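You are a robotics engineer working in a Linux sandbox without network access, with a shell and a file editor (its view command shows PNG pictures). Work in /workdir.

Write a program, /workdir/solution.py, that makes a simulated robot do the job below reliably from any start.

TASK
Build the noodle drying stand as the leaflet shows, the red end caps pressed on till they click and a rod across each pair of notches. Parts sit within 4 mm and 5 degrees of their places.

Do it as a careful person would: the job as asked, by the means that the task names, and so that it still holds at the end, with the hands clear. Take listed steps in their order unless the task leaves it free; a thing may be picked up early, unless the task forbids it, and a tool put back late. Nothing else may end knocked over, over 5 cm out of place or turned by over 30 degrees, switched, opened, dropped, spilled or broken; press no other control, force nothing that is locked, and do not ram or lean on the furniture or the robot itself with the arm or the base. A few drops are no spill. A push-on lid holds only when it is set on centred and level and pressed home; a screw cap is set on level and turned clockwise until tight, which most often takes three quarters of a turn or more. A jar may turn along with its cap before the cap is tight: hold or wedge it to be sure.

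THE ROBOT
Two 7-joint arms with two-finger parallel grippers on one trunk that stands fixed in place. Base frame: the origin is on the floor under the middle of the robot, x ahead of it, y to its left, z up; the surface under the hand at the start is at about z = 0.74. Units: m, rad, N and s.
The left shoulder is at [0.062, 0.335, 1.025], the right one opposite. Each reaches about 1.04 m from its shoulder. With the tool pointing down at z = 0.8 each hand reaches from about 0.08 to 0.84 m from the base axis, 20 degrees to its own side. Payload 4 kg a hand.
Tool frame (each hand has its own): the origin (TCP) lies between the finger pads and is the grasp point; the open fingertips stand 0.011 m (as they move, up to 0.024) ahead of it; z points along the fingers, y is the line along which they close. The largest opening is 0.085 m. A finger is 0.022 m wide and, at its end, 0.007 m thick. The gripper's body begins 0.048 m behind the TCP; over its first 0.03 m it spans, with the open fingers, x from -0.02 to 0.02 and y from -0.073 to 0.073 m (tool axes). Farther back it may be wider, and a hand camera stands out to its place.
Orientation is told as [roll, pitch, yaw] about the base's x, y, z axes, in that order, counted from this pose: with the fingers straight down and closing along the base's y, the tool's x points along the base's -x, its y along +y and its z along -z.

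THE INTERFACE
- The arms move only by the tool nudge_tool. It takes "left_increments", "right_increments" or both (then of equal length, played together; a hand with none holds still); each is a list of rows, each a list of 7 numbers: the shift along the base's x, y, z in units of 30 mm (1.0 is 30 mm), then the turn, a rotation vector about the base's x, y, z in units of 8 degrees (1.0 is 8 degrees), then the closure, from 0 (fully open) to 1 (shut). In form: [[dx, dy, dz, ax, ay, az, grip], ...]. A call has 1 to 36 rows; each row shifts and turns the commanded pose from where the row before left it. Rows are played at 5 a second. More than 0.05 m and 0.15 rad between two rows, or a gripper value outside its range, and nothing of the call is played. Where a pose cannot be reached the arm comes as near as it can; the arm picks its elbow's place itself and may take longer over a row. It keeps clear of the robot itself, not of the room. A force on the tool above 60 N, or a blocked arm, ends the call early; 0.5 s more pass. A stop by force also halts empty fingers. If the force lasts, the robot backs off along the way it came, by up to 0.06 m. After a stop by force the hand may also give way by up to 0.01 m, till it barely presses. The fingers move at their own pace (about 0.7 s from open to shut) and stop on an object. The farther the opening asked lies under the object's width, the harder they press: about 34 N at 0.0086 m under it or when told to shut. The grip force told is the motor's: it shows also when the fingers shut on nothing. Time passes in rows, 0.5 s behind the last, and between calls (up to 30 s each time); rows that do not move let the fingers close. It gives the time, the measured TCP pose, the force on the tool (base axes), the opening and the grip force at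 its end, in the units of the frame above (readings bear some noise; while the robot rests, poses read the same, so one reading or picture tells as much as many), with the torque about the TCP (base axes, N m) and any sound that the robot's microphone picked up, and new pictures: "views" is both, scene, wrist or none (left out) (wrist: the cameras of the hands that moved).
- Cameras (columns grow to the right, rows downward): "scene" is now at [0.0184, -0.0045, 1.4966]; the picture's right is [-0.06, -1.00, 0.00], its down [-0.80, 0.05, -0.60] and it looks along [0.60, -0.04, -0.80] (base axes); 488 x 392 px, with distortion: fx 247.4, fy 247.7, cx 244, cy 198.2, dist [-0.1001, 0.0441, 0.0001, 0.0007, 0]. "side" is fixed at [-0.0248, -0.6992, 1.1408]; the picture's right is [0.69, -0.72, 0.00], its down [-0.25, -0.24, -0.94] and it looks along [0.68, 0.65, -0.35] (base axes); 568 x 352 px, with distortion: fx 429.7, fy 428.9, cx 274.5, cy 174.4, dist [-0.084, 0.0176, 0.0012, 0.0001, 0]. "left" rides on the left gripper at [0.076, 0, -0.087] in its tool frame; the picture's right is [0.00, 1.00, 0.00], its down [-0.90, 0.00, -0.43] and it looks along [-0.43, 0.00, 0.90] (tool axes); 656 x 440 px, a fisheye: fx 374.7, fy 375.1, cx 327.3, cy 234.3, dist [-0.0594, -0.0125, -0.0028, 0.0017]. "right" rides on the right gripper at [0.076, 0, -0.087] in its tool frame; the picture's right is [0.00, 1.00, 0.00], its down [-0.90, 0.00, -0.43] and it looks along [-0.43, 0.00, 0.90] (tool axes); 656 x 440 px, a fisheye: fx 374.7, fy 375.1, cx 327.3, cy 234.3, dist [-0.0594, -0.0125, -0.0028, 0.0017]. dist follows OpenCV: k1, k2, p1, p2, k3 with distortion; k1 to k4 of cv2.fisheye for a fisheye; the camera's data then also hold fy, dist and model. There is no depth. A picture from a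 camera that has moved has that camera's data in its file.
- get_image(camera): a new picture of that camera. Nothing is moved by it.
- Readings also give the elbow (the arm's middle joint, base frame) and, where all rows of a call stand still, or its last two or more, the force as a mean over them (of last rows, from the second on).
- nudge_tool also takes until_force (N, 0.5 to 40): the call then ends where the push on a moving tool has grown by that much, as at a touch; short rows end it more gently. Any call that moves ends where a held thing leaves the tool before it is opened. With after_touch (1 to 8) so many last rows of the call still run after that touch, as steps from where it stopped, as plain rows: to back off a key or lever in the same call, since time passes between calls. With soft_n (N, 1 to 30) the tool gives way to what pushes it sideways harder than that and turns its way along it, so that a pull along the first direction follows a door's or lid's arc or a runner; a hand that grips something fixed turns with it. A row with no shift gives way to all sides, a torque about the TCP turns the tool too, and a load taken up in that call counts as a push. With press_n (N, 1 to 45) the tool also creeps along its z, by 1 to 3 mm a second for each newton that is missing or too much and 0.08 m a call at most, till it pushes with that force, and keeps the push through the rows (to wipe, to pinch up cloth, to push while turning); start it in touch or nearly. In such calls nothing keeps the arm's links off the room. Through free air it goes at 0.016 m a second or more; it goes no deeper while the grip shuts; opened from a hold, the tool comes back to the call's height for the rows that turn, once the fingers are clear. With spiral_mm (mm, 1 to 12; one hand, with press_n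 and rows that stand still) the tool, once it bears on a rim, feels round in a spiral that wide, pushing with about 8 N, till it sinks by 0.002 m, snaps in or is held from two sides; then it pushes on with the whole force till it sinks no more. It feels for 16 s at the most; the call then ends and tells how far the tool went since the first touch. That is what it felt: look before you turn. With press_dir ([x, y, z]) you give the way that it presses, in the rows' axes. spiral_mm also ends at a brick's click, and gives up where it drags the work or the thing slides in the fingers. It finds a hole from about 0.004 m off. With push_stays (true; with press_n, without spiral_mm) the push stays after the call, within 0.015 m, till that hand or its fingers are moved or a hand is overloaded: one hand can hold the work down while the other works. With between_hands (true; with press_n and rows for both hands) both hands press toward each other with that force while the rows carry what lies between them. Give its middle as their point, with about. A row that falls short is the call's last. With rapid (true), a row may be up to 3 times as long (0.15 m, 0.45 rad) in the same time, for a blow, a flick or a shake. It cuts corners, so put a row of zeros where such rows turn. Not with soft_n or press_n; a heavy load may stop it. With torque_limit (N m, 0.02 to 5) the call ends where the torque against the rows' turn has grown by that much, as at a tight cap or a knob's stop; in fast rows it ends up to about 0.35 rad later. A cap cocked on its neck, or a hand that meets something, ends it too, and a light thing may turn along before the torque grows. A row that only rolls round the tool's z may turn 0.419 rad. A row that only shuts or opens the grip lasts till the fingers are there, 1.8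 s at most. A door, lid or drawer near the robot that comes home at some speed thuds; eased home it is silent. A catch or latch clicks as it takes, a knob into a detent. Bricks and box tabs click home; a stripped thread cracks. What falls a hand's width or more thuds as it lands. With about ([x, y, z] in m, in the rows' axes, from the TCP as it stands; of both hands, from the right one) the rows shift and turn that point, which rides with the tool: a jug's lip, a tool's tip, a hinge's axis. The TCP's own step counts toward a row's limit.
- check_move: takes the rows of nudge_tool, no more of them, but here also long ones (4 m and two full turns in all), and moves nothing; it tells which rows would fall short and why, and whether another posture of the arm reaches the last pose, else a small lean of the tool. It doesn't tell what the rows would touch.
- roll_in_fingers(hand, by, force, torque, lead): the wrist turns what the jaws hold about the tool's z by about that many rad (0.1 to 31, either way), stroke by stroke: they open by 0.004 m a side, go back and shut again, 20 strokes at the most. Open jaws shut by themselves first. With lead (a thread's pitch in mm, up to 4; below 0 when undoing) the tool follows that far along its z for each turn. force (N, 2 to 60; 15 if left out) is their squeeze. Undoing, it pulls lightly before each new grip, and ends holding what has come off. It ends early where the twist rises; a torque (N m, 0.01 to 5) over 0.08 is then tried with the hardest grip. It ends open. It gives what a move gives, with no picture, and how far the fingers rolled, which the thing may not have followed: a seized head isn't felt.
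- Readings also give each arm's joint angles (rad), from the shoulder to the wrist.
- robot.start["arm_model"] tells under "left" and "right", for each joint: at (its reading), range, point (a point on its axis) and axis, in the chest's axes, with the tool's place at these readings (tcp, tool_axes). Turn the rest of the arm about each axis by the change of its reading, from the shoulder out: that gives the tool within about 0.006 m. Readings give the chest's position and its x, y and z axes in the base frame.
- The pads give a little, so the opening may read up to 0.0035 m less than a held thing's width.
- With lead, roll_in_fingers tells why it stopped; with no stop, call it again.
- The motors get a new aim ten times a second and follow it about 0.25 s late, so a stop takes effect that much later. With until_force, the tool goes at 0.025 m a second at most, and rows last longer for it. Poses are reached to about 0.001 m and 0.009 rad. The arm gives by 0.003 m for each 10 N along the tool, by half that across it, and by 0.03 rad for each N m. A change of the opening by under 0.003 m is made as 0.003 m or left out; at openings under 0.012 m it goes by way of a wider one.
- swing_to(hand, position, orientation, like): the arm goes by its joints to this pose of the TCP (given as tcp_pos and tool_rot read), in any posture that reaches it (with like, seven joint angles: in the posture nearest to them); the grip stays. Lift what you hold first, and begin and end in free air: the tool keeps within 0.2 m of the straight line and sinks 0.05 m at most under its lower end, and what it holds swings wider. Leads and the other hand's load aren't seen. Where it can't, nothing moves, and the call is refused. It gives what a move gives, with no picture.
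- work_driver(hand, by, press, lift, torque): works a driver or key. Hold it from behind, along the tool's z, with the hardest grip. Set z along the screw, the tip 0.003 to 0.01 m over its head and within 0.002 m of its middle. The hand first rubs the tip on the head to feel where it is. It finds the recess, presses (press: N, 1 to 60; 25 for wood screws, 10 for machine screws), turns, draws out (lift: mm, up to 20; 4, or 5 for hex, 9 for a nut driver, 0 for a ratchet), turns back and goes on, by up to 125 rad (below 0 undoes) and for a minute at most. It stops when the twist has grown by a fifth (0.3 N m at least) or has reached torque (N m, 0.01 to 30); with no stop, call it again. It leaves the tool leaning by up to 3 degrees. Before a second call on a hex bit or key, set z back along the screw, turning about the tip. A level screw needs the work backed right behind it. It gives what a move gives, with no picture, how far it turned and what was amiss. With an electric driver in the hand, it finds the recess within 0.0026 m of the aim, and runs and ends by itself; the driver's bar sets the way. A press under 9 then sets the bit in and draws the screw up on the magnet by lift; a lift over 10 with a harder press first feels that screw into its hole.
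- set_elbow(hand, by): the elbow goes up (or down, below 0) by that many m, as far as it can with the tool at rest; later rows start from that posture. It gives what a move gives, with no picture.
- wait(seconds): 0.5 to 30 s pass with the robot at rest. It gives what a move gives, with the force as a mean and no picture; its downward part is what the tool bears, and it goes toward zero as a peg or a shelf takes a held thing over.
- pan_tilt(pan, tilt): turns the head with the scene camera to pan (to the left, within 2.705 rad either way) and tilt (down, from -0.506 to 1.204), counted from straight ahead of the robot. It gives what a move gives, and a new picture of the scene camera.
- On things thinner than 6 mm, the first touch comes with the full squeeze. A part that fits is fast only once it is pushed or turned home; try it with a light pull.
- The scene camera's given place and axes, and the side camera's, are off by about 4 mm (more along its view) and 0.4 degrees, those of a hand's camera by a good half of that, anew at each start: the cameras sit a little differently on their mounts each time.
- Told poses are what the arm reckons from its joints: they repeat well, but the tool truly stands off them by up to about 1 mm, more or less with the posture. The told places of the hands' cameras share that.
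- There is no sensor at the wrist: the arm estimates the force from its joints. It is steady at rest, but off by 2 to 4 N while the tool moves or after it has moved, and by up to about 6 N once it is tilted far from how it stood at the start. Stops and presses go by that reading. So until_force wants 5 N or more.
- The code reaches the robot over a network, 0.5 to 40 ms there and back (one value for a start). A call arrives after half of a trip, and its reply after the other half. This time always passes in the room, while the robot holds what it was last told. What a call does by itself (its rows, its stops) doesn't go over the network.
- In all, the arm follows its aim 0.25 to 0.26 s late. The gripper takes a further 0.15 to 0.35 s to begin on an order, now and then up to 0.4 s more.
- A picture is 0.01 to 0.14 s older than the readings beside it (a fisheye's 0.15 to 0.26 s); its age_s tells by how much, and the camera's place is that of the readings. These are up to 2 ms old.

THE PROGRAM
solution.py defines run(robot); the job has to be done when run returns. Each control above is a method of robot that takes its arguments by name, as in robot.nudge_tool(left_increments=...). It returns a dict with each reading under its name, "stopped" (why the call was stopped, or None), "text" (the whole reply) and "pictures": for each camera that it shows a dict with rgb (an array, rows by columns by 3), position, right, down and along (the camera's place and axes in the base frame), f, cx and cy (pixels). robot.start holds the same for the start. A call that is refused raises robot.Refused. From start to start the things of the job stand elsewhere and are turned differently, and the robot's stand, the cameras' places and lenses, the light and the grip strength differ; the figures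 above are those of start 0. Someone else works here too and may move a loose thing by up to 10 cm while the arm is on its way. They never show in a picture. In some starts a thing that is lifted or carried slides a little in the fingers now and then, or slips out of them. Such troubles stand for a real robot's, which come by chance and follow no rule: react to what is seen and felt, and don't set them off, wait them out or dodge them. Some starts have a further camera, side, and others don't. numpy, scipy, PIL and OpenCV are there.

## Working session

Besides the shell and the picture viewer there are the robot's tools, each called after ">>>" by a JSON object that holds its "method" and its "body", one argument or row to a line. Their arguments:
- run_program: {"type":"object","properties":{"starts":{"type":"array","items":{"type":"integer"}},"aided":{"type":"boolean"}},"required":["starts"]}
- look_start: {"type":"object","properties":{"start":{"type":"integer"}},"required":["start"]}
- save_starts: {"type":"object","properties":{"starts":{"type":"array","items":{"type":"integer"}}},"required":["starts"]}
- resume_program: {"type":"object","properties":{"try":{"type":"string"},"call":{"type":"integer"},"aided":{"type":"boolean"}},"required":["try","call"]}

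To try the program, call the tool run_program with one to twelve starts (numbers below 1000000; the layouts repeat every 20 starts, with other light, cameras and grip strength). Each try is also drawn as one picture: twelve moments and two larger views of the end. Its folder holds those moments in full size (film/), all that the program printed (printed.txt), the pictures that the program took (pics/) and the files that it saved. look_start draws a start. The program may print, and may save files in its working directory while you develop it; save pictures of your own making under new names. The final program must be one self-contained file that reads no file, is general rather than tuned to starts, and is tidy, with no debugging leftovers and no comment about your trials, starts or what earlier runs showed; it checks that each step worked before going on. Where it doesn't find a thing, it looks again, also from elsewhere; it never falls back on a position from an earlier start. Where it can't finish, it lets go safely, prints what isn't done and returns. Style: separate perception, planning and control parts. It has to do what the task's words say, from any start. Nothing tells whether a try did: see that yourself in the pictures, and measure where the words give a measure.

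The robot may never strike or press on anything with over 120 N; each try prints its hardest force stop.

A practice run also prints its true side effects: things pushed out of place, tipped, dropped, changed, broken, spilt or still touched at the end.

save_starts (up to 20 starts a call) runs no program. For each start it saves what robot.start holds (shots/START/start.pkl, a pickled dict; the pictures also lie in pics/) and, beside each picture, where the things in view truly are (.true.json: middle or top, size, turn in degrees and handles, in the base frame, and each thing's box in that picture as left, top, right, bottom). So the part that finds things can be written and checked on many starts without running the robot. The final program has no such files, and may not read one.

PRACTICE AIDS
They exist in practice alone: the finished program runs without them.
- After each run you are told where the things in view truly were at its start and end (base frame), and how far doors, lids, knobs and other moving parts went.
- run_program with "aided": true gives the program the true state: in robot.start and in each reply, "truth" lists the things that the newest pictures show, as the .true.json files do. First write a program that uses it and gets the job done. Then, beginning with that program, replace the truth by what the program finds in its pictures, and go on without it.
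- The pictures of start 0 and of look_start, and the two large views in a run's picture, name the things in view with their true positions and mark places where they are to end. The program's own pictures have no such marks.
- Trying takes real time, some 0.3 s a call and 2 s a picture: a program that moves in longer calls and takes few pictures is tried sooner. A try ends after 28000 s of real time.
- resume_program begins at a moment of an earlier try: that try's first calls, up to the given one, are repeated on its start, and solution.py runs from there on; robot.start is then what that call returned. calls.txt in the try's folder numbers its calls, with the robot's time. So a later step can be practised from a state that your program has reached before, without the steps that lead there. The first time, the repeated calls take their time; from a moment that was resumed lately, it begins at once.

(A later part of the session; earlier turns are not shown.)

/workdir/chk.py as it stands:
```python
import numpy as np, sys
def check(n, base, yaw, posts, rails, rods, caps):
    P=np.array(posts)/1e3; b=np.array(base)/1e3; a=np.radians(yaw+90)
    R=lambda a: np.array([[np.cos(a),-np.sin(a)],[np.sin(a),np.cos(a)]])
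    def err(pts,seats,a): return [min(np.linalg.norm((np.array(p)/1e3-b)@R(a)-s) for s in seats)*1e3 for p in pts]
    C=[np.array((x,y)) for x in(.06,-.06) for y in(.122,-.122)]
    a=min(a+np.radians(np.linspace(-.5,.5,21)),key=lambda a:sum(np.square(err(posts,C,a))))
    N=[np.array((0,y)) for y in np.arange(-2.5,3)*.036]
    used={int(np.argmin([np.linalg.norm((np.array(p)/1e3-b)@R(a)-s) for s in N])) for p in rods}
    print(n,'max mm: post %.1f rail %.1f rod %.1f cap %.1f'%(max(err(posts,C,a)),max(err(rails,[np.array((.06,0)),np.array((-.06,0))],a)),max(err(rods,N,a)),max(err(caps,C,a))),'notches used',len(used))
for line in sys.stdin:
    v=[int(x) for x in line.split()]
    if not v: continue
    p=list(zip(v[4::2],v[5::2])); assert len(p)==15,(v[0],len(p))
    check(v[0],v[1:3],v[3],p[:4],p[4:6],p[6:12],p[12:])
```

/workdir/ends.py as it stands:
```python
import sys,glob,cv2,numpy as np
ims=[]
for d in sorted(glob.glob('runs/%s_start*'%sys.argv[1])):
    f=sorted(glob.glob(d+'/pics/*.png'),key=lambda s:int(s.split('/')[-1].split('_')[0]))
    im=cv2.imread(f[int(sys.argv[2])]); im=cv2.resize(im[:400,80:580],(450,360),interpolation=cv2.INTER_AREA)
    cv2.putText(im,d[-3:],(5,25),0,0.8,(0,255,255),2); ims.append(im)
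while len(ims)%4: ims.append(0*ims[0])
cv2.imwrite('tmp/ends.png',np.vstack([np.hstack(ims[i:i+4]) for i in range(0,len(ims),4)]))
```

View /workdir/tmp/ends.png

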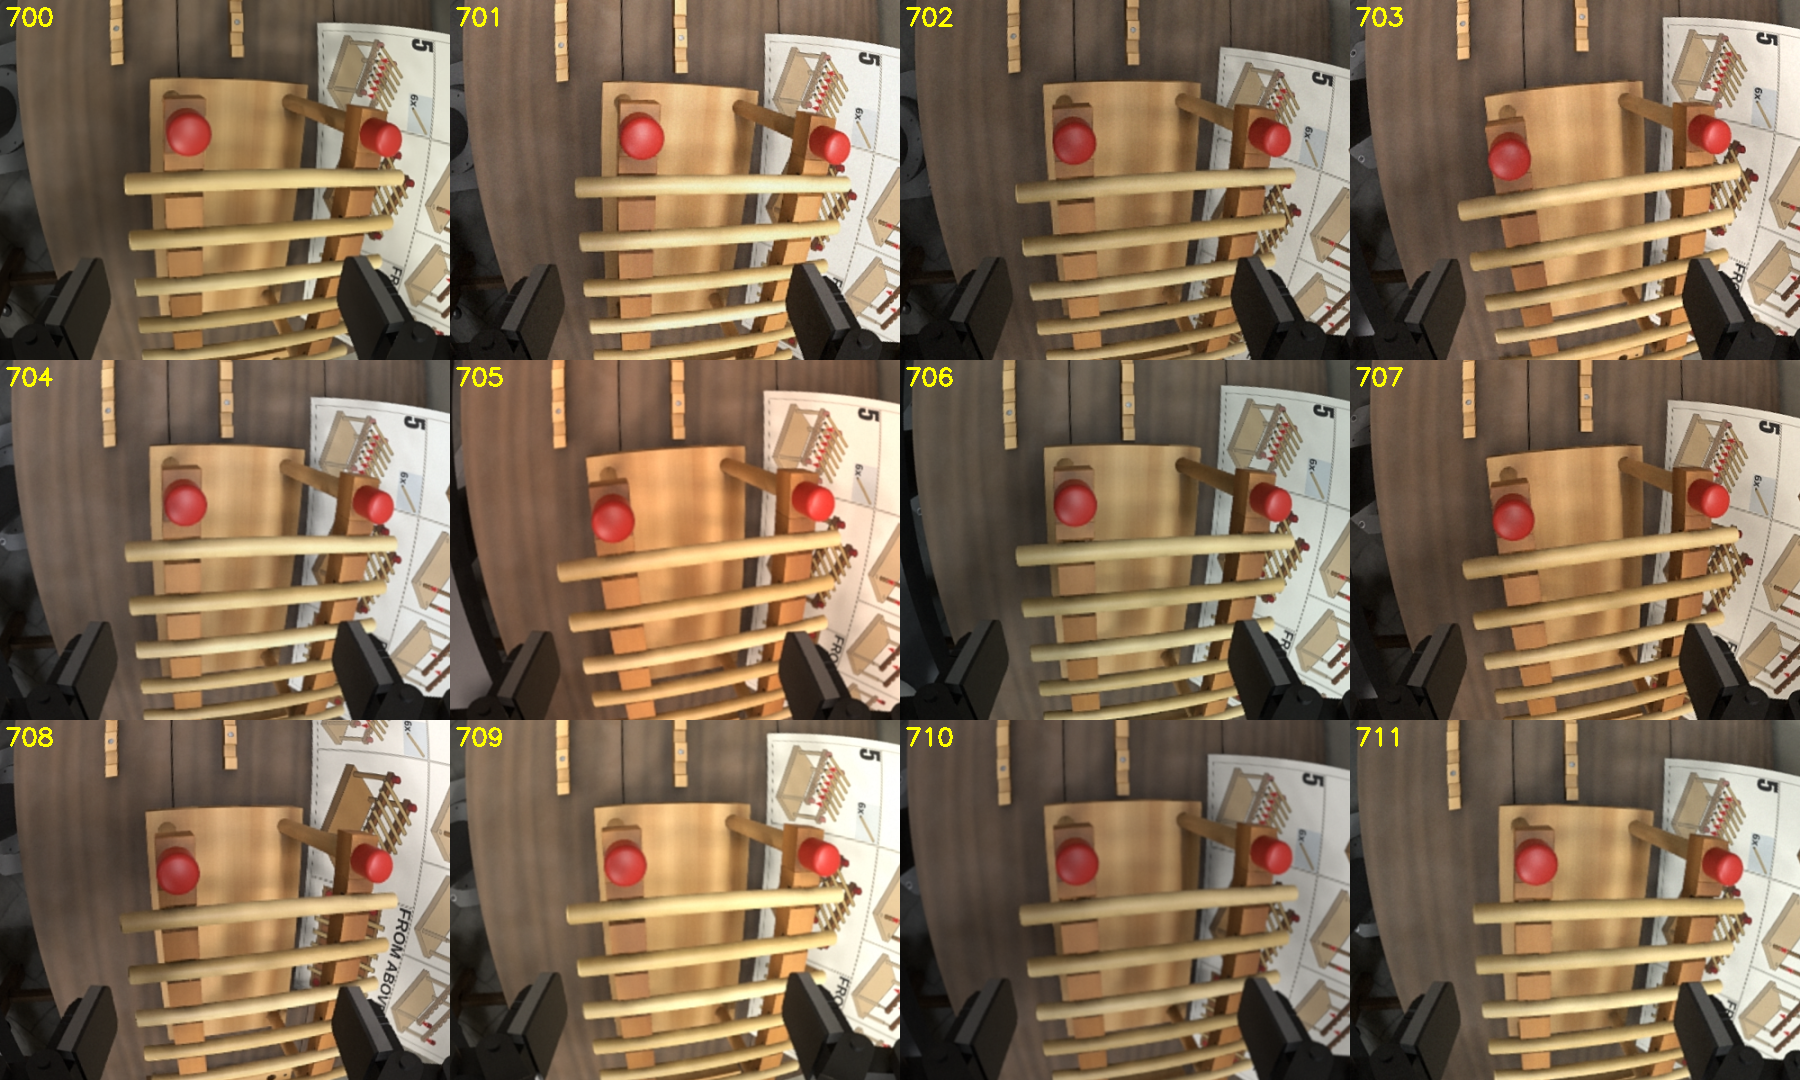

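>>> {"method": "run_program", "body": {
  "starts": [712,713,714,715,716,717,718,719,720,721,722,723],
  "aided": false
}}

```text
start 712: the program ran to its end; ended at 637 s after 389 calls; force stops 0; side effects: none; picture: runs/036_start712/film.png
truly, at the start (base frame, m): wooden base middle [0.483, -0.122, 0.755], turned -95.0 degrees; post middle [0.558, -0.387, 0.831], turned -90.0 degrees; post middle [0.503, -0.387, 0.831], turned -90.0 degrees; post middle [0.448, -0.387, 0.831], turned -90.0 degrees; post middle [0.393, -0.387, 0.831], turned -90.0 degrees; notched rail middle [0.33, -0.089, 0.75], turned -92.0 degrees; notched rail middle [0.285, -0.054, 0.75], turned 90.0 degrees; noodle rod middle [0.429, 0.082, 0.758], turned -90.0 degrees; noodle rod middle [0.433, 0.12, 0.758], turned -90.0 degrees; noodle rod middle [0.433, 0.156, 0.758], turned -90.0 degrees; noodle rod middle [0.433, 0.19, 0.758], turned -90.0 degrees; noodle rod middle [0.433, 0.228, 0.758], turned -90.0 degrees; noodle rod middle [0.484, 0.315, 0.746], turned -100.0 degrees; red end cap middle [0.636, -0.364, 0.751], turned -41.0 degrees; red end cap middle [0.545, -0.315, 0.751], turned -102.0 degrees; red end cap middle [0.462, -0.305, 0.751], turned -105.0 degrees
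truly, at the end (base frame, m): wooden base middle [0.485, -0.123, 0.755], turned -94.0 degrees; post middle [0.535, -0.249, 0.836], turned -95.0 degrees; post middle [0.554, -0.006, 0.836], turned -94.0 degrees; post middle [0.434, 0.004, 0.836], turned -94.0 degrees; post middle [0.415, -0.24, 0.836], turned -88.0 degrees; notched rail middle [0.424, -0.118, 0.905], turned -94.0 degrees; notched rail middle [0.544, -0.127, 0.905], turned 85.0 degrees; noodle rod middle [0.478, -0.212, 0.913], turned -94.0 degrees; noodle rod middle [0.489, -0.069, 0.913], turned -94.0 degrees; noodle rod middle [0.492, -0.033, 0.913], turned -95.0 degrees; noodle rod middle [0.485, -0.105, 0.913], turned -95.0 degrees; noodle rod middle [0.483, -0.141, 0.913], turned -94.0 degrees; noodle rod middle [0.481, -0.176, 0.913], turned 85.0 degrees; red end cap middle [0.434, 0.004, 0.926], turned 15.0 degrees; red end cap middle [0.535, -0.249, 0.926], turned -106.0 degrees; red end cap middle [0.554, -0.006, 0.926], turned -109.0 degrees
The stand is built.

start 713: the program ran to its end; ended at 638 s after 369 calls; force stops 0; side effects: none; picture: runs/036_start713/film.png
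truly, at the start (base frame, m): wooden base middle [0.594, 0.005, 0.755], turned -89.0 degrees; post middle [0.658, -0.287, 0.831], turned -90.0 degrees; post middle [0.603, -0.287, 0.831], turned -90.0 degrees; post middle [0.548, -0.287, 0.831], turned -90.0 degrees; post middle [0.493, -0.287, 0.831], turned -90.0 degrees; notched rail middle [0.462, -0.052, 0.75], turned -96.0 degrees; notched rail middle [0.4, 0.01, 0.75], turned -90.0 degrees; noodle rod middle [0.533, 0.184, 0.758], turned -90.0 degrees; noodle rod middle [0.533, 0.22, 0.758], turned -90.0 degrees; noodle rod middle [0.602, 0.254, 0.758], turned -93.0 degrees; noodle rod middle [0.533, 0.29, 0.758], turned -90.0 degrees; noodle rod middle [0.533, 0.328, 0.758], turned -90.0 degrees; noodle rod middle [0.622, 0.401, 0.746], turned -88.0 degrees; red end cap middle [0.631, -0.223, 0.751], turned 122.0 degrees; red end cap middle [0.53, -0.19, 0.751], turned -70.0 degrees; red end cap middle [0.439, -0.231, 0.751], turned 2.0 degrees
truly, at the end (base frame, m): wooden base middle [0.595, 0.005, 0.755], turned -89.0 degrees; post middle [0.533, 0.126, 0.836], turned -88.0 degrees; post middle [0.653, 0.128, 0.836], turned -88.0 degrees; post middle [0.538, -0.118, 0.836], turned -89.0 degrees; post middle [0.658, -0.116, 0.836], turned -84.0 degrees; notched rail middle [0.656, 0.006, 0.905], turned 91.0 degrees; notched rail middle [0.535, 0.004, 0.905], turned -89.0 degrees; noodle rod middle [0.595, 0.095, 0.913], turned -89.0 degrees; noodle rod middle [0.594, 0.059, 0.913], turned -89.0 degrees; noodle rod middle [0.596, 0.023, 0.913], turned -89.0 degrees; noodle rod middle [0.597, -0.013, 0.913], turned -88.0 degrees; noodle rod middle [0.596, -0.049, 0.913], turned -89.0 degrees; noodle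 rod middle [0.598, -0.085, 0.913], turned -89.0 degrees; red end cap middle [0.538, -0.118, 0.926], turned 123.0 degrees; red end cap middle [0.532, 0.125, 0.928], turned -98.0 degrees; red end cap middle [0.658, -0.117, 0.928], turned -27.0 degrees
The stand is built.

start 714: the program ran to its end; ended at 659 s after 404 calls; force stops 0; side effects: none; picture: runs/036_start714/film.png
truly, at the start (base frame, m): wooden base middle [0.483, 0.003, 0.755], turned -90.0 degrees; post middle [0.558, -0.287, 0.831], turned -90.0 degrees; post middle [0.503, -0.287, 0.831], turned -90.0 degrees; post middle [0.448, -0.287, 0.831], turned -90.0 degrees; post middle [0.393, -0.287, 0.831], turned -90.0 degrees; notched rail middle [0.356, 0.001, 0.75], turned -87.0 degrees; notched rail middle [0.296, 0.027, 0.75], turned -93.0 degrees; noodle rod middle [0.433, 0.184, 0.758], turned -90.0 degrees; noodle rod middle [0.455, 0.22, 0.758], turned -89.0 degrees; noodle rod middle [0.433, 0.256, 0.758], turned -90.0 degrees; noodle rod middle [0.433, 0.29, 0.758], turned -90.0 degrees; noodle rod middle [0.454, 0.326, 0.758], turned -91.0 degrees; noodle rod middle [0.455, 0.395, 0.746], turned -90.0 degrees; red end cap middle [0.513, -0.332, 0.751], turned 124.0 degrees; red end cap middle [0.486, -0.218, 0.751], turned -114.0 degrees; red end cap middle [0.347, -0.179, 0.751], turned 86.0 degrees
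truly, at the end (base frame, m): wooden base middle [0.484, 0.003, 0.755], turned -90.0 degrees; post middle [0.545, -0.119, 0.836], turned -84.0 degrees; post middle [0.544, 0.125, 0.836], turned -89.0 degrees; post middle [0.424, 0.125, 0.836], turned -90.0 degrees; post middle [0.425, -0.119, 0.836], turned -90.0 degrees; notched rail middle [0.544, 0.003, 0.905], turned -90.0 degrees; notched rail middle [0.424, 0.003, 0.905], turned -90.0 degrees; noodle rod middle [0.484, 0.093, 0.913], turned -90.0 degrees; noodle rod middle [0.484, 0.057, 0.913], turned 90.0 degrees; noodle rod middle [0.485, 0.02, 0.913], turned -90.0 degrees; noodle rod middle [0.485, -0.015, 0.913], turned -90.0 degrees; noodle rod middle [0.484, -0.051, 0.913], turned 90.0 degrees; noodle rod middle [0.484, -0.087, 0.913], turned -90.0 degrees; red end cap middle [0.544, 0.125, 0.928], turned 125.0 degrees; red end cap middle [0.424, 0.125, 0.926], turned -113.0 degrees; red end cap middle [0.545, -0.119, 0.926], turned 86.0 degrees
Looking again: a cap is not where it was.
The stand is built.

start 715: the program ran to its end; ended at 597 s after 384 calls; force stops 0; side effects: none; picture: runs/036_start715/film.png
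truly, at the start (base frame, m): wooden base middle [0.481, -0.137, 0.755], turned -89.0 degrees; post middle [0.558, -0.437, 0.831], turned -90.0 degrees; post middle [0.503, -0.437, 0.831], turned -90.0 degrees; post middle [0.448, -0.437, 0.831], turned -90.0 degrees; post middle [0.393, -0.437, 0.831], turned -90.0 degrees; notched rail middle [0.353, -0.27, 0.75], turned -90.0 degrees; notched rail middle [0.3, -0.069, 0.75], turned -85.0 degrees; noodle rod middle [0.433, 0.034, 0.758], turned -90.0 degrees; noodle rod middle [0.447, 0.07, 0.758], turned -91.0 degrees; noodle rod middle [0.433, 0.106, 0.758], turned -90.0 degrees; noodle rod middle [0.433, 0.14, 0.758], turned -90.0 degrees; noodle rod middle [0.433, 0.178, 0.758], turned -90.0 degrees; noodle rod middle [0.372, 0.24, 0.746], turned -91.0 degrees; red end cap middle [0.671, -0.414, 0.751], turned -97.0 degrees; red end cap middle [0.514, -0.346, 0.751], turned 87.0 degrees; red end cap middle [0.433, -0.373, 0.751], turned 14.0 degrees
truly, at the end (base frame, m): wooden base middle [0.481, -0.137, 0.755], turned -89.0 degrees; post middle [0.543, -0.258, 0.836], turned -88.0 degrees; post middle [0.538, -0.014, 0.836], turned -89.0 degrees; post middle [0.418, -0.016, 0.836], turned -86.0 degrees; post middle [0.423, -0.26, 0.836], turned -90.0 degrees; notched rail middle [0.421, -0.138, 0.905], turned -89.0 degrees; notched rail middle [0.54, -0.136, 0.905], turned -89.0 degrees; noodle rod middle [0.479, -0.083, 0.913], turned -89.0 degrees; noodle rod middle [0.48, -0.119, 0.913], turned -89.0 degrees; noodle rod middle [0.481, -0.154, 0.913], turned -89.0 degrees; noodle rod middle [0.482, -0.191, 0.913], turned -89.0 degrees; noodle rod middle [0.483, -0.227, 0.913], turned -89.0 degrees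; noodle rod middle [0.479, -0.046, 0.913], turned -89.0 degrees; red end cap middle [0.423, -0.261, 0.926], turned -97.0 degrees; red end cap middle [0.538, -0.014, 0.926], turned 57.0 degrees; red end cap middle [0.418, -0.016, 0.928], turned -14.0 degrees
The stand is built.

start 716: the program ran to its end; ended at 898 s after 489 calls; force stops 0; side effects: none; picture: runs/036_start716/film.png
truly, at the start (base frame, m): wooden base middle [0.535, 0.058, 0.755], turned -89.0 degrees; post middle [0.608, -0.237, 0.831], turned -90.0 degrees; post middle [0.553, -0.237, 0.831], turned -90.0 degrees; post middle [0.498, -0.237, 0.831], turned -90.0 degrees; post middle [0.443, -0.237, 0.831], turned -90.0 degrees; notched rail middle [0.426, 0.058, 0.75], turned -90.0 degrees; notched rail middle [0.361, 0.034, 0.75], turned -87.0 degrees; noodle rod middle [0.483, 0.234, 0.758], turned -90.0 degrees; noodle rod middle [0.483, 0.27, 0.758], turned -90.0 degrees; noodle rod middle [0.501, 0.306, 0.758], turned -89.0 degrees; noodle rod middle [0.483, 0.34, 0.758], turned -90.0 degrees; noodle rod middle [0.483, 0.378, 0.758], turned -90.0 degrees; noodle rod middle [0.494, 0.44, 0.746], turned -90.0 degrees; red end cap middle [0.755, -0.286, 0.751], turned 168.0 degrees; red end cap middle [0.535, -0.152, 0.751], turned 104.0 degrees; red end cap middle [0.472, -0.14, 0.751], turned -100.0 degrees
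truly, at the end (base frame, m): wooden base middle [0.536, 0.059, 0.755], turned -89.0 degrees; post middle [0.478, -0.064, 0.836], turned -90.0 degrees; post middle [0.474, 0.18, 0.836], turned -89.0 degrees; post middle [0.599, -0.062, 0.836], turned -84.0 degrees; post middle [0.594, 0.182, 0.836], turned -134.0 degrees; notched rail middle [0.476, 0.058, 0.905], turned -89.0 degrees; notched rail middle [0.597, 0.06, 0.905], turned -89.0 degrees; noodle rod middle [0.536, 0.149, 0.913], turned -89.0 degrees; noodle rod middle [0.537, 0.113, 0.913], turned -89.0 degrees; noodle rod middle [0.536, 0.078, 0.913], turned -89.0 degrees; noodle rod middle [0.537, 0.041, 0.913], turned -89.0 degrees; noodle rod middle [0.538, 0.006, 0.913], turned -89.0 degrees; noodle rod middle [0.538, -0.031, 0.913], turned -89.0 degrees; red end cap middle [0.478, -0.064, 0.928], turned -160.0 degrees; red end cap middle [0.473, 0.18, 0.926], turned 75.0 degrees; red end cap middle [0.595, 0.182, 0.926], turned -130.0 degrees
Looking again: a post is not where it was.
Looking again: a post is not where it was.
The stand is built.

start 717: the program ran to its end; ended at 700 s after 415 calls; force stops 0; side effects: none; picture: runs/036_start717/film.png
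truly, at the start (base frame, m): wooden base middle [0.48, -0.143, 0.755], turned 90.0 degrees; post middle [0.558, -0.437, 0.831], turned -90.0 degrees; post middle [0.503, -0.437, 0.831], turned -90.0 degrees; post middle [0.448, -0.437, 0.831], turned -90.0 degrees; post middle [0.393, -0.437, 0.831], turned -90.0 degrees; notched rail middle [0.36, -0.134, 0.75], turned 95.0 degrees; notched rail middle [0.298, -0.181, 0.75], turned -88.0 degrees; noodle rod middle [0.433, 0.034, 0.758], turned -90.0 degrees; noodle rod middle [0.433, 0.07, 0.758], turned -90.0 degrees; noodle rod middle [0.433, 0.106, 0.758], turned -90.0 degrees; noodle rod middle [0.433, 0.14, 0.758], turned -90.0 degrees; noodle rod middle [0.49, 0.179, 0.758], turned -89.0 degrees; noodle rod middle [0.537, 0.246, 0.746], turned -95.0 degrees; red end cap middle [0.529, -0.315, 0.751], turned 97.0 degrees; red end cap middle [0.525, -0.363, 0.751], turned -148.0 degrees; red end cap middle [0.368, -0.309, 0.751], turned -104.0 degrees
truly, at the end (base frame, m): wooden base middle [0.48, -0.143, 0.755], turned 90.0 degrees; post middle [0.539, -0.265, 0.836], turned -90.0 degrees; post middle [0.54, -0.021, 0.836], turned -90.0 degrees; post middle [0.42, -0.021, 0.836], turned -86.0 degrees; post middle [0.419, -0.265, 0.836], turned -90.0 degrees; notched rail middle [0.539, -0.143, 0.905], turned 90.0 degrees; notched rail middle [0.42, -0.142, 0.905], turned -90.0 degrees; noodle rod middle [0.48, -0.089, 0.913], turned -90.0 degrees; noodle rod middle [0.479, -0.161, 0.913], turned -90.0 degrees; noodle rod middle [0.48, -0.053, 0.913], turned -90.0 degrees; noodle rod middle [0.479, -0.197, 0.913], turned -90.0 degrees; noodle rod middle [0.479, -0.125, 0.913], turned -90.0 degrees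; noodle rod middle [0.479, -0.233, 0.913], turned -91.0 degrees; red end cap middle [0.42, -0.021, 0.926], turned 97.0 degrees; red end cap middle [0.54, -0.021, 0.926], turned -148.0 degrees; red end cap middle [0.419, -0.265, 0.926], turned -103.0 degrees
Looking again: a rail is not where it was.
The stand is built.

start 718: the program ran to its end; ended at 628 s after 387 calls; force stops 0; side effects: none; picture: runs/036_start718/film.png
truly, at the start (base frame, m): wooden base middle [0.44, -0.144, 0.755], turned -88.0 degrees; post middle [0.508, -0.437, 0.831], turned -90.0 degrees; post middle [0.453, -0.437, 0.831], turned -90.0 degrees; post middle [0.398, -0.437, 0.831], turned -90.0 degrees; post middle [0.343, -0.437, 0.831], turned -90.0 degrees; notched rail middle [0.31, -0.133, 0.75], turned -90.0 degrees; notched rail middle [0.262, -0.164, 0.75], turned -94.0 degrees; noodle rod middle [0.383, 0.034, 0.758], turned -90.0 degrees; noodle rod middle [0.383, 0.07, 0.758], turned -90.0 degrees; noodle rod middle [0.383, 0.106, 0.758], turned -90.0 degrees; noodle rod middle [0.383, 0.14, 0.758], turned -90.0 degrees; noodle rod middle [0.383, 0.178, 0.758], turned -90.0 degrees; noodle rod middle [0.471, 0.25, 0.746], turned -105.0 degrees; red end cap middle [0.597, -0.403, 0.751], turned -103.0 degrees; red end cap middle [0.401, -0.349, 0.751], turned 160.0 degrees; red end cap middle [0.35, -0.336, 0.751], turned -93.0 degrees
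truly, at the end (base frame, m): wooden base middle [0.44, -0.144, 0.755], turned -88.0 degrees; post middle [0.496, -0.02, 0.836], turned -88.0 degrees; post middle [0.376, -0.024, 0.836], turned -88.0 degrees; post middle [0.503, -0.264, 0.836], turned -88.0 degrees; post middle [0.383, -0.268, 0.836], turned -88.0 degrees; notched rail middle [0.38, -0.147, 0.905], turned -88.0 degrees; notched rail middle [0.499, -0.143, 0.905], turned -88.0 degrees; noodle rod middle [0.436, -0.055, 0.913], turned -88.0 degrees; noodle rod middle [0.437, -0.091, 0.913], turned -88.0 degrees; noodle rod middle [0.439, -0.127, 0.913], turned -88.0 degrees; noodle rod middle [0.44, -0.162, 0.913], turned 92.0 degrees; noodle rod middle [0.442, -0.235, 0.913], turned -88.0 degrees; noodle rod middle [0.441, -0.198, 0.913], turned -88.0 degrees; red end cap middle [0.376, -0.024, 0.926], turned -101.0 degrees; red end cap middle [0.496, -0.02, 0.926], turned 102.0 degrees; red end cap middle [0.503, -0.264, 0.926], turned -122.0 degrees
The stand is built.

start 719: the program ran to its end; ended at 650 s after 403 calls; force stops 0; side effects: none; picture: runs/036_start719/film.png
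truly, at the start (base frame, m): wooden base middle [0.581, -0.108, 0.755], turned -86.0 degrees; post middle [0.658, -0.387, 0.831], turned -90.0 degrees; post middle [0.603, -0.387, 0.831], turned -90.0 degrees; post middle [0.548, -0.387, 0.831], turned -90.0 degrees; post middle [0.493, -0.387, 0.831], turned -90.0 degrees; notched rail middle [0.457, -0.097, 0.75], turned -87.0 degrees; notched rail middle [0.393, -0.082, 0.75], turned -86.0 degrees; noodle rod middle [0.535, 0.083, 0.758], turned -91.0 degrees; noodle rod middle [0.533, 0.12, 0.758], turned -90.0 degrees; noodle rod middle [0.533, 0.156, 0.758], turned -90.0 degrees; noodle rod middle [0.533, 0.19, 0.758], turned -90.0 degrees; noodle rod middle [0.533, 0.228, 0.758], turned -90.0 degrees; noodle rod middle [0.509, 0.303, 0.746], turned -92.0 degrees; red end cap middle [0.746, -0.414, 0.751], turned 140.0 degrees; red end cap middle [0.589, -0.312, 0.751], turned 131.0 degrees; red end cap middle [0.456, -0.266, 0.751], turned 177.0 degrees
truly, at the end (base frame, m): wooden base middle [0.581, -0.108, 0.755], turned -86.0 degrees; post middle [0.53, -0.234, 0.836], turned -87.0 degrees; post middle [0.65, -0.225, 0.836], turned -86.0 degrees; post middle [0.513, 0.01, 0.836], turned -86.0 degrees; post middle [0.632, 0.019, 0.836], turned -86.0 degrees; notched rail middle [0.642, -0.103, 0.905], turned -86.0 degrees; notched rail middle [0.521, -0.112, 0.905], turned -86.0 degrees; noodle rod middle [0.575, -0.018, 0.913], turned -86.0 degrees; noodle rod middle [0.578, -0.054, 0.913], turned -86.0 degrees; noodle rod middle [0.58, -0.089, 0.913], turned -86.0 degrees; noodle rod middle [0.582, -0.126, 0.913], turned -86.0 degrees; noodle rod middle [0.589, -0.198, 0.913], turned -86.0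 degrees; noodle rod middle [0.585, -0.161, 0.913], turned 94.0 degrees; red end cap middle [0.65, -0.225, 0.926], turned 174.0 degrees; red end cap middle [0.512, 0.01, 0.928], turned 137.0 degrees; red end cap middle [0.53, -0.234, 0.926], turned 146.0 degrees
Looking again: a cap is not where it was.
The stand is built.

start 720: the program ran to its end; ended at 637 s after 387 calls; force stops 0; side effects: none; picture: runs/036_start720/film.png
truly, at the start (base frame, m): wooden base middle [0.576, -0.102, 0.755], turned -93.0 degrees; post middle [0.658, -0.387, 0.831], turned -90.0 degrees; post middle [0.603, -0.387, 0.831], turned -90.0 degrees; post middle [0.548, -0.387, 0.831], turned -90.0 degrees; post middle [0.493, -0.387, 0.831], turned -90.0 degrees; notched rail middle [0.455, -0.122, 0.75], turned -87.0 degrees; notched rail middle [0.403, -0.025, 0.75], turned -90.0 degrees; noodle rod middle [0.555, 0.085, 0.758], turned -90.0 degrees; noodle rod middle [0.529, 0.119, 0.758], turned -91.0 degrees; noodle rod middle [0.533, 0.156, 0.758], turned -90.0 degrees; noodle rod middle [0.533, 0.19, 0.758], turned -90.0 degrees; noodle rod middle [0.533, 0.228, 0.758], turned -90.0 degrees; noodle rod middle [0.562, 0.31, 0.746], turned -95.0 degrees; red end cap middle [0.784, -0.343, 0.751], turned -34.0 degrees; red end cap middle [0.543, -0.286, 0.751], turned 85.0 degrees; red end cap middle [0.409, -0.278, 0.751], turned -101.0 degrees
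truly, at the end (base frame, m): wooden base middle [0.578, -0.1, 0.755], turned -94.0 degrees; post middle [0.51, -0.218, 0.836], turned -88.0 degrees; post middle [0.629, -0.226, 0.836], turned -94.0 degrees; post middle [0.527, 0.025, 0.836], turned -88.0 degrees; post middle [0.647, 0.017, 0.836], turned -95.0 degrees; notched rail middle [0.638, -0.105, 0.905], turned -94.0 degrees; notched rail middle [0.519, -0.096, 0.905], turned -94.0 degrees; noodle rod middle [0.584, -0.01, 0.913], turned -94.0 degrees; noodle rod middle [0.582, -0.046, 0.913], turned -94.0 degrees; noodle rod middle [0.579, -0.082, 0.913], turned -94.0 degrees; noodle rod middle [0.577, -0.118, 0.913], turned -94.0 degrees; noodle rod middle [0.574, -0.154, 0.913], turned -94.0 degrees; noodle rod middle [0.572, -0.19, 0.913], turned 86.0 degrees; red end cap middle [0.51, -0.218, 0.926], turned -8.0 degrees; red end cap middle [0.629, -0.226, 0.926], turned 80.0 degrees; red end cap middle [0.527, 0.025, 0.926], turned -105.0 degrees
The stand is built.

start 721: the program ran to its end; ended at 661 s after 374 calls; force stops 0; side effects: none; picture: runs/036_start721/film.png
truly, at the start (base frame, m): wooden base middle [0.582, -0.04, 0.755], turned -94.0 degrees; post middle [0.658, -0.337, 0.831], turned -90.0 degrees; post middle [0.603, -0.337, 0.831], turned -90.0 degrees; post middle [0.548, -0.337, 0.831], turned -90.0 degrees; post middle [0.493, -0.337, 0.831], turned -90.0 degrees; notched rail middle [0.457, -0.049, 0.75], turned -89.0 degrees; notched rail middle [0.39, -0.083, 0.75], turned -90.0 degrees; noodle rod middle [0.526, 0.132, 0.758], turned -90.0 degrees; noodle rod middle [0.533, 0.17, 0.758], turned -90.0 degrees; noodle rod middle [0.533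, 0.206, 0.758], turned -90.0 degrees; noodle rod middle [0.533, 0.24, 0.758], turned -90.0 degrees; noodle rod middle [0.515, 0.277, 0.758], turned -89.0 degrees; noodle rod middle [0.593, 0.34, 0.746], turned -93.0 degrees; red end cap middle [0.744, -0.334, 0.751], turned -53.0 degrees; red end cap middle [0.615, -0.221, 0.751], turned -91.0 degrees; red end cap middle [0.55, -0.22, 0.751], turned -88.0 degrees
truly, at the end (base frame, m): wooden base middle [0.583, -0.038, 0.755], turned -94.0 degrees; post middle [0.514, -0.156, 0.836], turned -95.0 degrees; post middle [0.634, -0.165, 0.836], turned -94.0 degrees; post middle [0.532, 0.088, 0.836], turned -94.0 degrees; post middle [0.652, 0.079, 0.836], turned -87.0 degrees; notched rail middle [0.523, -0.034, 0.905], turned -94.0 degrees; notched rail middle [0.643, -0.043, 0.905], turned -94.0 degrees; noodle rod middle [0.589, 0.051, 0.913], turned -94.0 degrees; noodle rod middle [0.588, 0.015, 0.913], turned -94.0 degrees; noodle rod middle [0.585, -0.021, 0.913], turned -94.0 degrees; noodle rod middle [0.581, -0.057, 0.913], turned -94.0 degrees; noodle rod middle [0.576, -0.129, 0.913], turned -94.0 degrees; noodle rod middle [0.579, -0.092, 0.913], turned 86.0 degrees; red end cap middle [0.634, -0.165, 0.926], turned 3.0 degrees; red end cap middle [0.514, -0.156, 0.926], turned -95.0 degrees; red end cap middle [0.532, 0.088, 0.926], turned -92.0 degrees
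The stand is built.

start 722: the program ran to its end; ended at 699 s after 408 calls; force stops 0; side effects: none; picture: runs/036_start722/film.png
truly, at the start (base frame, m): wooden base middle [0.628, 0.003, 0.755], turned -91.0 degrees; post middle [0.708, -0.287, 0.831], turned -90.0 degrees; post middle [0.653, -0.287, 0.831], turned -90.0 degrees; post middle [0.598, -0.287, 0.831], turned -90.0 degrees; post middle [0.543, -0.287, 0.831], turned -90.0 degrees; notched rail middle [0.508, 0.011, 0.75], turned -86.0 degrees; notched rail middle [0.452, -0.009, 0.75], turned -87.0 degrees; noodle rod middle [0.583, 0.184, 0.758], turned -90.0 degrees; noodle rod middle [0.583, 0.22, 0.758], turned -90.0 degrees; noodle rod middle [0.583, 0.256, 0.758], turned -90.0 degrees; noodle rod middle [0.583, 0.29, 0.758], turned -90.0 degrees; noodle rod middle [0.583, 0.328, 0.758], turned -90.0 degrees; noodle rod middle [0.56, 0.402, 0.746], turned -91.0 degrees; red end cap middle [0.651, -0.225, 0.751], turned -33.0 degrees; red end cap middle [0.599, -0.178, 0.751], turned 57.0 degrees; red end cap middle [0.55, -0.187, 0.751], turned -89.0 degrees
truly, at the end (base frame, m): wooden base middle [0.628, 0.003, 0.755], turned -91.0 degrees; post middle [0.57, 0.126, 0.836], turned -90.0 degrees; post middle [0.69, 0.124, 0.836], turned -91.0 degrees; post middle [0.686, -0.119, 0.836], turned -100.0 degrees; post middle [0.566, -0.118, 0.836], turned -91.0 degrees; notched rail middle [0.688, 0.002, 0.905], turned -91.0 degrees; notched rail middle [0.568, 0.005, 0.905], turned -91.0 degrees; noodle rod middle [0.63, 0.093, 0.913], turned -91.0 degrees; noodle rod middle [0.628, 0.057, 0.913], turned -91.0 degrees; noodle rod middle [0.628,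 0.021, 0.913], turned -91.0 degrees; noodle rod middle [0.626, -0.015, 0.913], turned -91.0 degrees; noodle rod middle [0.626, -0.087, 0.913], turned -91.0 degrees; noodle rod middle [0.628, -0.051, 0.913], turned -91.0 degrees; red end cap middle [0.686, -0.119, 0.926], turned -34.0 degrees; red end cap middle [0.69, 0.124, 0.926], turned 36.0 degrees; red end cap middle [0.57, 0.126, 0.926], turned -59.0 degrees
The stand is built.

start 723: the program ran to its end; ended at 590 s after 377 calls; force stops 0; side effects: none; picture: runs/036_start723/film.png
truly, at the start (base frame, m): wooden base middle [0.482, -0.115, 0.755], turned -86.0 degrees; post middle [0.558, -0.387, 0.831], turned -90.0 degrees; post middle [0.503, -0.387, 0.831], turned -90.0 degrees; post middle [0.448, -0.387, 0.831], turned -90.0 degrees; post middle [0.393, -0.387, 0.831], turned -90.0 degrees; notched rail middle [0.361, -0.097, 0.75], turned -90.0 degrees; notched rail middle [0.295, -0.124, 0.75], turned -87.0 degrees; noodle rod middle [0.433, 0.084, 0.758], turned -90.0 degrees; noodle rod middle [0.433, 0.12, 0.758], turned -90.0 degrees; noodle rod middle [0.433, 0.156, 0.758], turned -90.0 degrees; noodle rod middle [0.427, 0.192, 0.758], turned -91.0 degrees; noodle rod middle [0.433, 0.228, 0.758], turned -90.0 degrees; noodle rod middle [0.375, 0.295, 0.746], turned -107.0 degrees; red end cap middle [0.538, -0.342, 0.751], turned 18.0 degrees; red end cap middle [0.462, -0.304, 0.751], turned -82.0 degrees; red end cap middle [0.34, -0.317, 0.751], turned 172.0 degrees
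truly, at the end (base frame, m): wooden base middle [0.482, -0.115, 0.755], turned -86.0 degrees; post middle [0.55, -0.233, 0.836], turned -86.0 degrees; post middle [0.535, 0.011, 0.836], turned -86.0 degrees; post middle [0.414, 0.003, 0.836], turned -87.0 degrees; post middle [0.429, -0.24, 0.836], turned -86.0 degrees; notched rail middle [0.542, -0.112, 0.905], turned -87.0 degrees; notched rail middle [0.422, -0.119, 0.905], turned -86.0 degrees; noodle rod middle [0.477, -0.025, 0.913], turned -86.0 degrees; noodle rod middle [0.481, -0.097, 0.913], turned -86.0 degrees; noodle rod middle [0.483, -0.133, 0.913], turned -87.0 degrees; noodle rod middle [0.484, -0.169, 0.913], turned -87.0 degrees; noodle rod middle [0.487, -0.205, 0.913], turned -87.0 degrees; noodle rod middle [0.48, -0.062, 0.913], turned 93.0 degrees; red end cap middle [0.429, -0.24, 0.926], turned 21.0 degrees; red end cap middle [0.534, 0.011, 0.928], turned -108.0 degrees; red end cap middle [0.414, 0.003, 0.928], turned 115.0 degrees
The stand is built.
```

```bash
cd /workdir && python chk.py <<'E'
712 485 -123 -94 535 -249 554 -6 434 4 415 -240 424 -118 544 -127 478 -212 489 -69 492 -33 485 -105 483 -141 481 -176 434 4 535 -249 554 -6
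713 595 5 -89 533 126 653 128 538 -118 658 -116 656 6 535 4 595 95 594 59 596 23 597 -13 596 -49 598 -85 538 -118 532 125 658 -117
714 484 3 -90 545 -119 544 125 424 125 425 -119 544 3 424 3 484 93 484 57 485 20 485 -15 484 -51 484 -87 544 125 424 125 545 -119
715 481 -137 -89 543 -258 538 -14 418 -16 423 -260 421 -138 540 -136 479 -83 480 -119 481 -154 482 -191 483 -227 479 -46 423 -261 538 -14 418 -16
716 536 59 -89 478 -64 474 180 599 -62 594 182 476 58 597 60 536 149 537 113 536 78 537 41 538 6 538 -31 478 -64 473 180 595 182
717 480 -143 -90 539 -265 540 -21 420 -21 419 -265 539 -143 420 -142 480 -89 479 -161 480 -53 479 -197 479 -125 479 -233 420 -21 540 -21 419 -265
718 440 -144 -88 496 -20 376 -24 503 -264 383 -268 380 -147 499 -143 436 -55 437 -91 439 -127 440 -162 442 -235 441 -198 376 -24 496 -20 503 -264
719 581 -108 -86 530 -234 650 -225 513 10 632 19 642 -103 521 -112 575 -18 578 -54 580 -89 582 -126 589 -198 585 -161 650 -225 512 10 530 -234
720 578 -100 -94 510 -218 629 -226 527 25 647 17 638 -105 519 -96 584 -10 582 -46 579 -82 577 -118 574 -154 572 -190 510 -218 629 -226 527 25
721 583 -38 -94 514 -156 634 -165 532 88 652 79 523 -34 643 -43 589 51 588 15 585 -21 581 -57 576 -129 579 -92 634 -165 514 -156 532 88
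722 628 3 -91 570 126 690 124 686 -119 566 -118 688 2 568 5 630 93 628 57 628 21 626 -15 626 -87 628 -51 686 -119 690 124 570 126
723 482 -115 -86 550 -233 535 11 414 3 429 -240 542 -112 422 -119 477 -25 481 -97 483 -133 484 -169 487 -205 480 -62 429 -240 534 11 414 3
E
python ends.py 036 -10; cp tmp/ends.png tmp/endsL.png; python ends.py 036 -5; cp tmp/ends.png tmp/endsR.png; cmp solution.py runs/036_start716/solution.py && cmp solution.py runs/035_start700/solution.py && echo same
```

```text
712 max mm: post 1.0 rail 1.2 rod 1.4 cap 1.0 notches used 6
713 max mm: post 0.6 rail 1.0 rod 1.8 cap 1.4 notches used 6
714 max mm: post 0.6 rail 0.2 rod 1.5 cap 0.6 notches used 6
715 max mm: post 0.6 rail 1.0 rod 1.1 cap 0.9 notches used 6
716 max mm: post 0.8 rail 1.0 rod 2.0 cap 1.2 notches used 6
717 max mm: post 0.6 rail 1.0 rod 1.1 cap 0.6 notches used 6
718 max mm: post 0.7 rail 1.2 rod 1.7 cap 0.6 notches used 6
719 max mm: post 1.0 rail 1.3 rod 1.5 cap 0.7 notches used 6
720 max mm: post 1.0 rail 0.9 rod 0.4 cap 1.0 notches used 6
721 max mm: post 0.9 rail 0.6 rod 1.3 cap 0.9 notches used 6
722 max mm: post 0.9 rail 1.1 rod 1.7 cap 0.9 notches used 6
723 max mm: post 0.8 rail 0.7 rod 1.6 cap 0.8 notches used 6
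same
```

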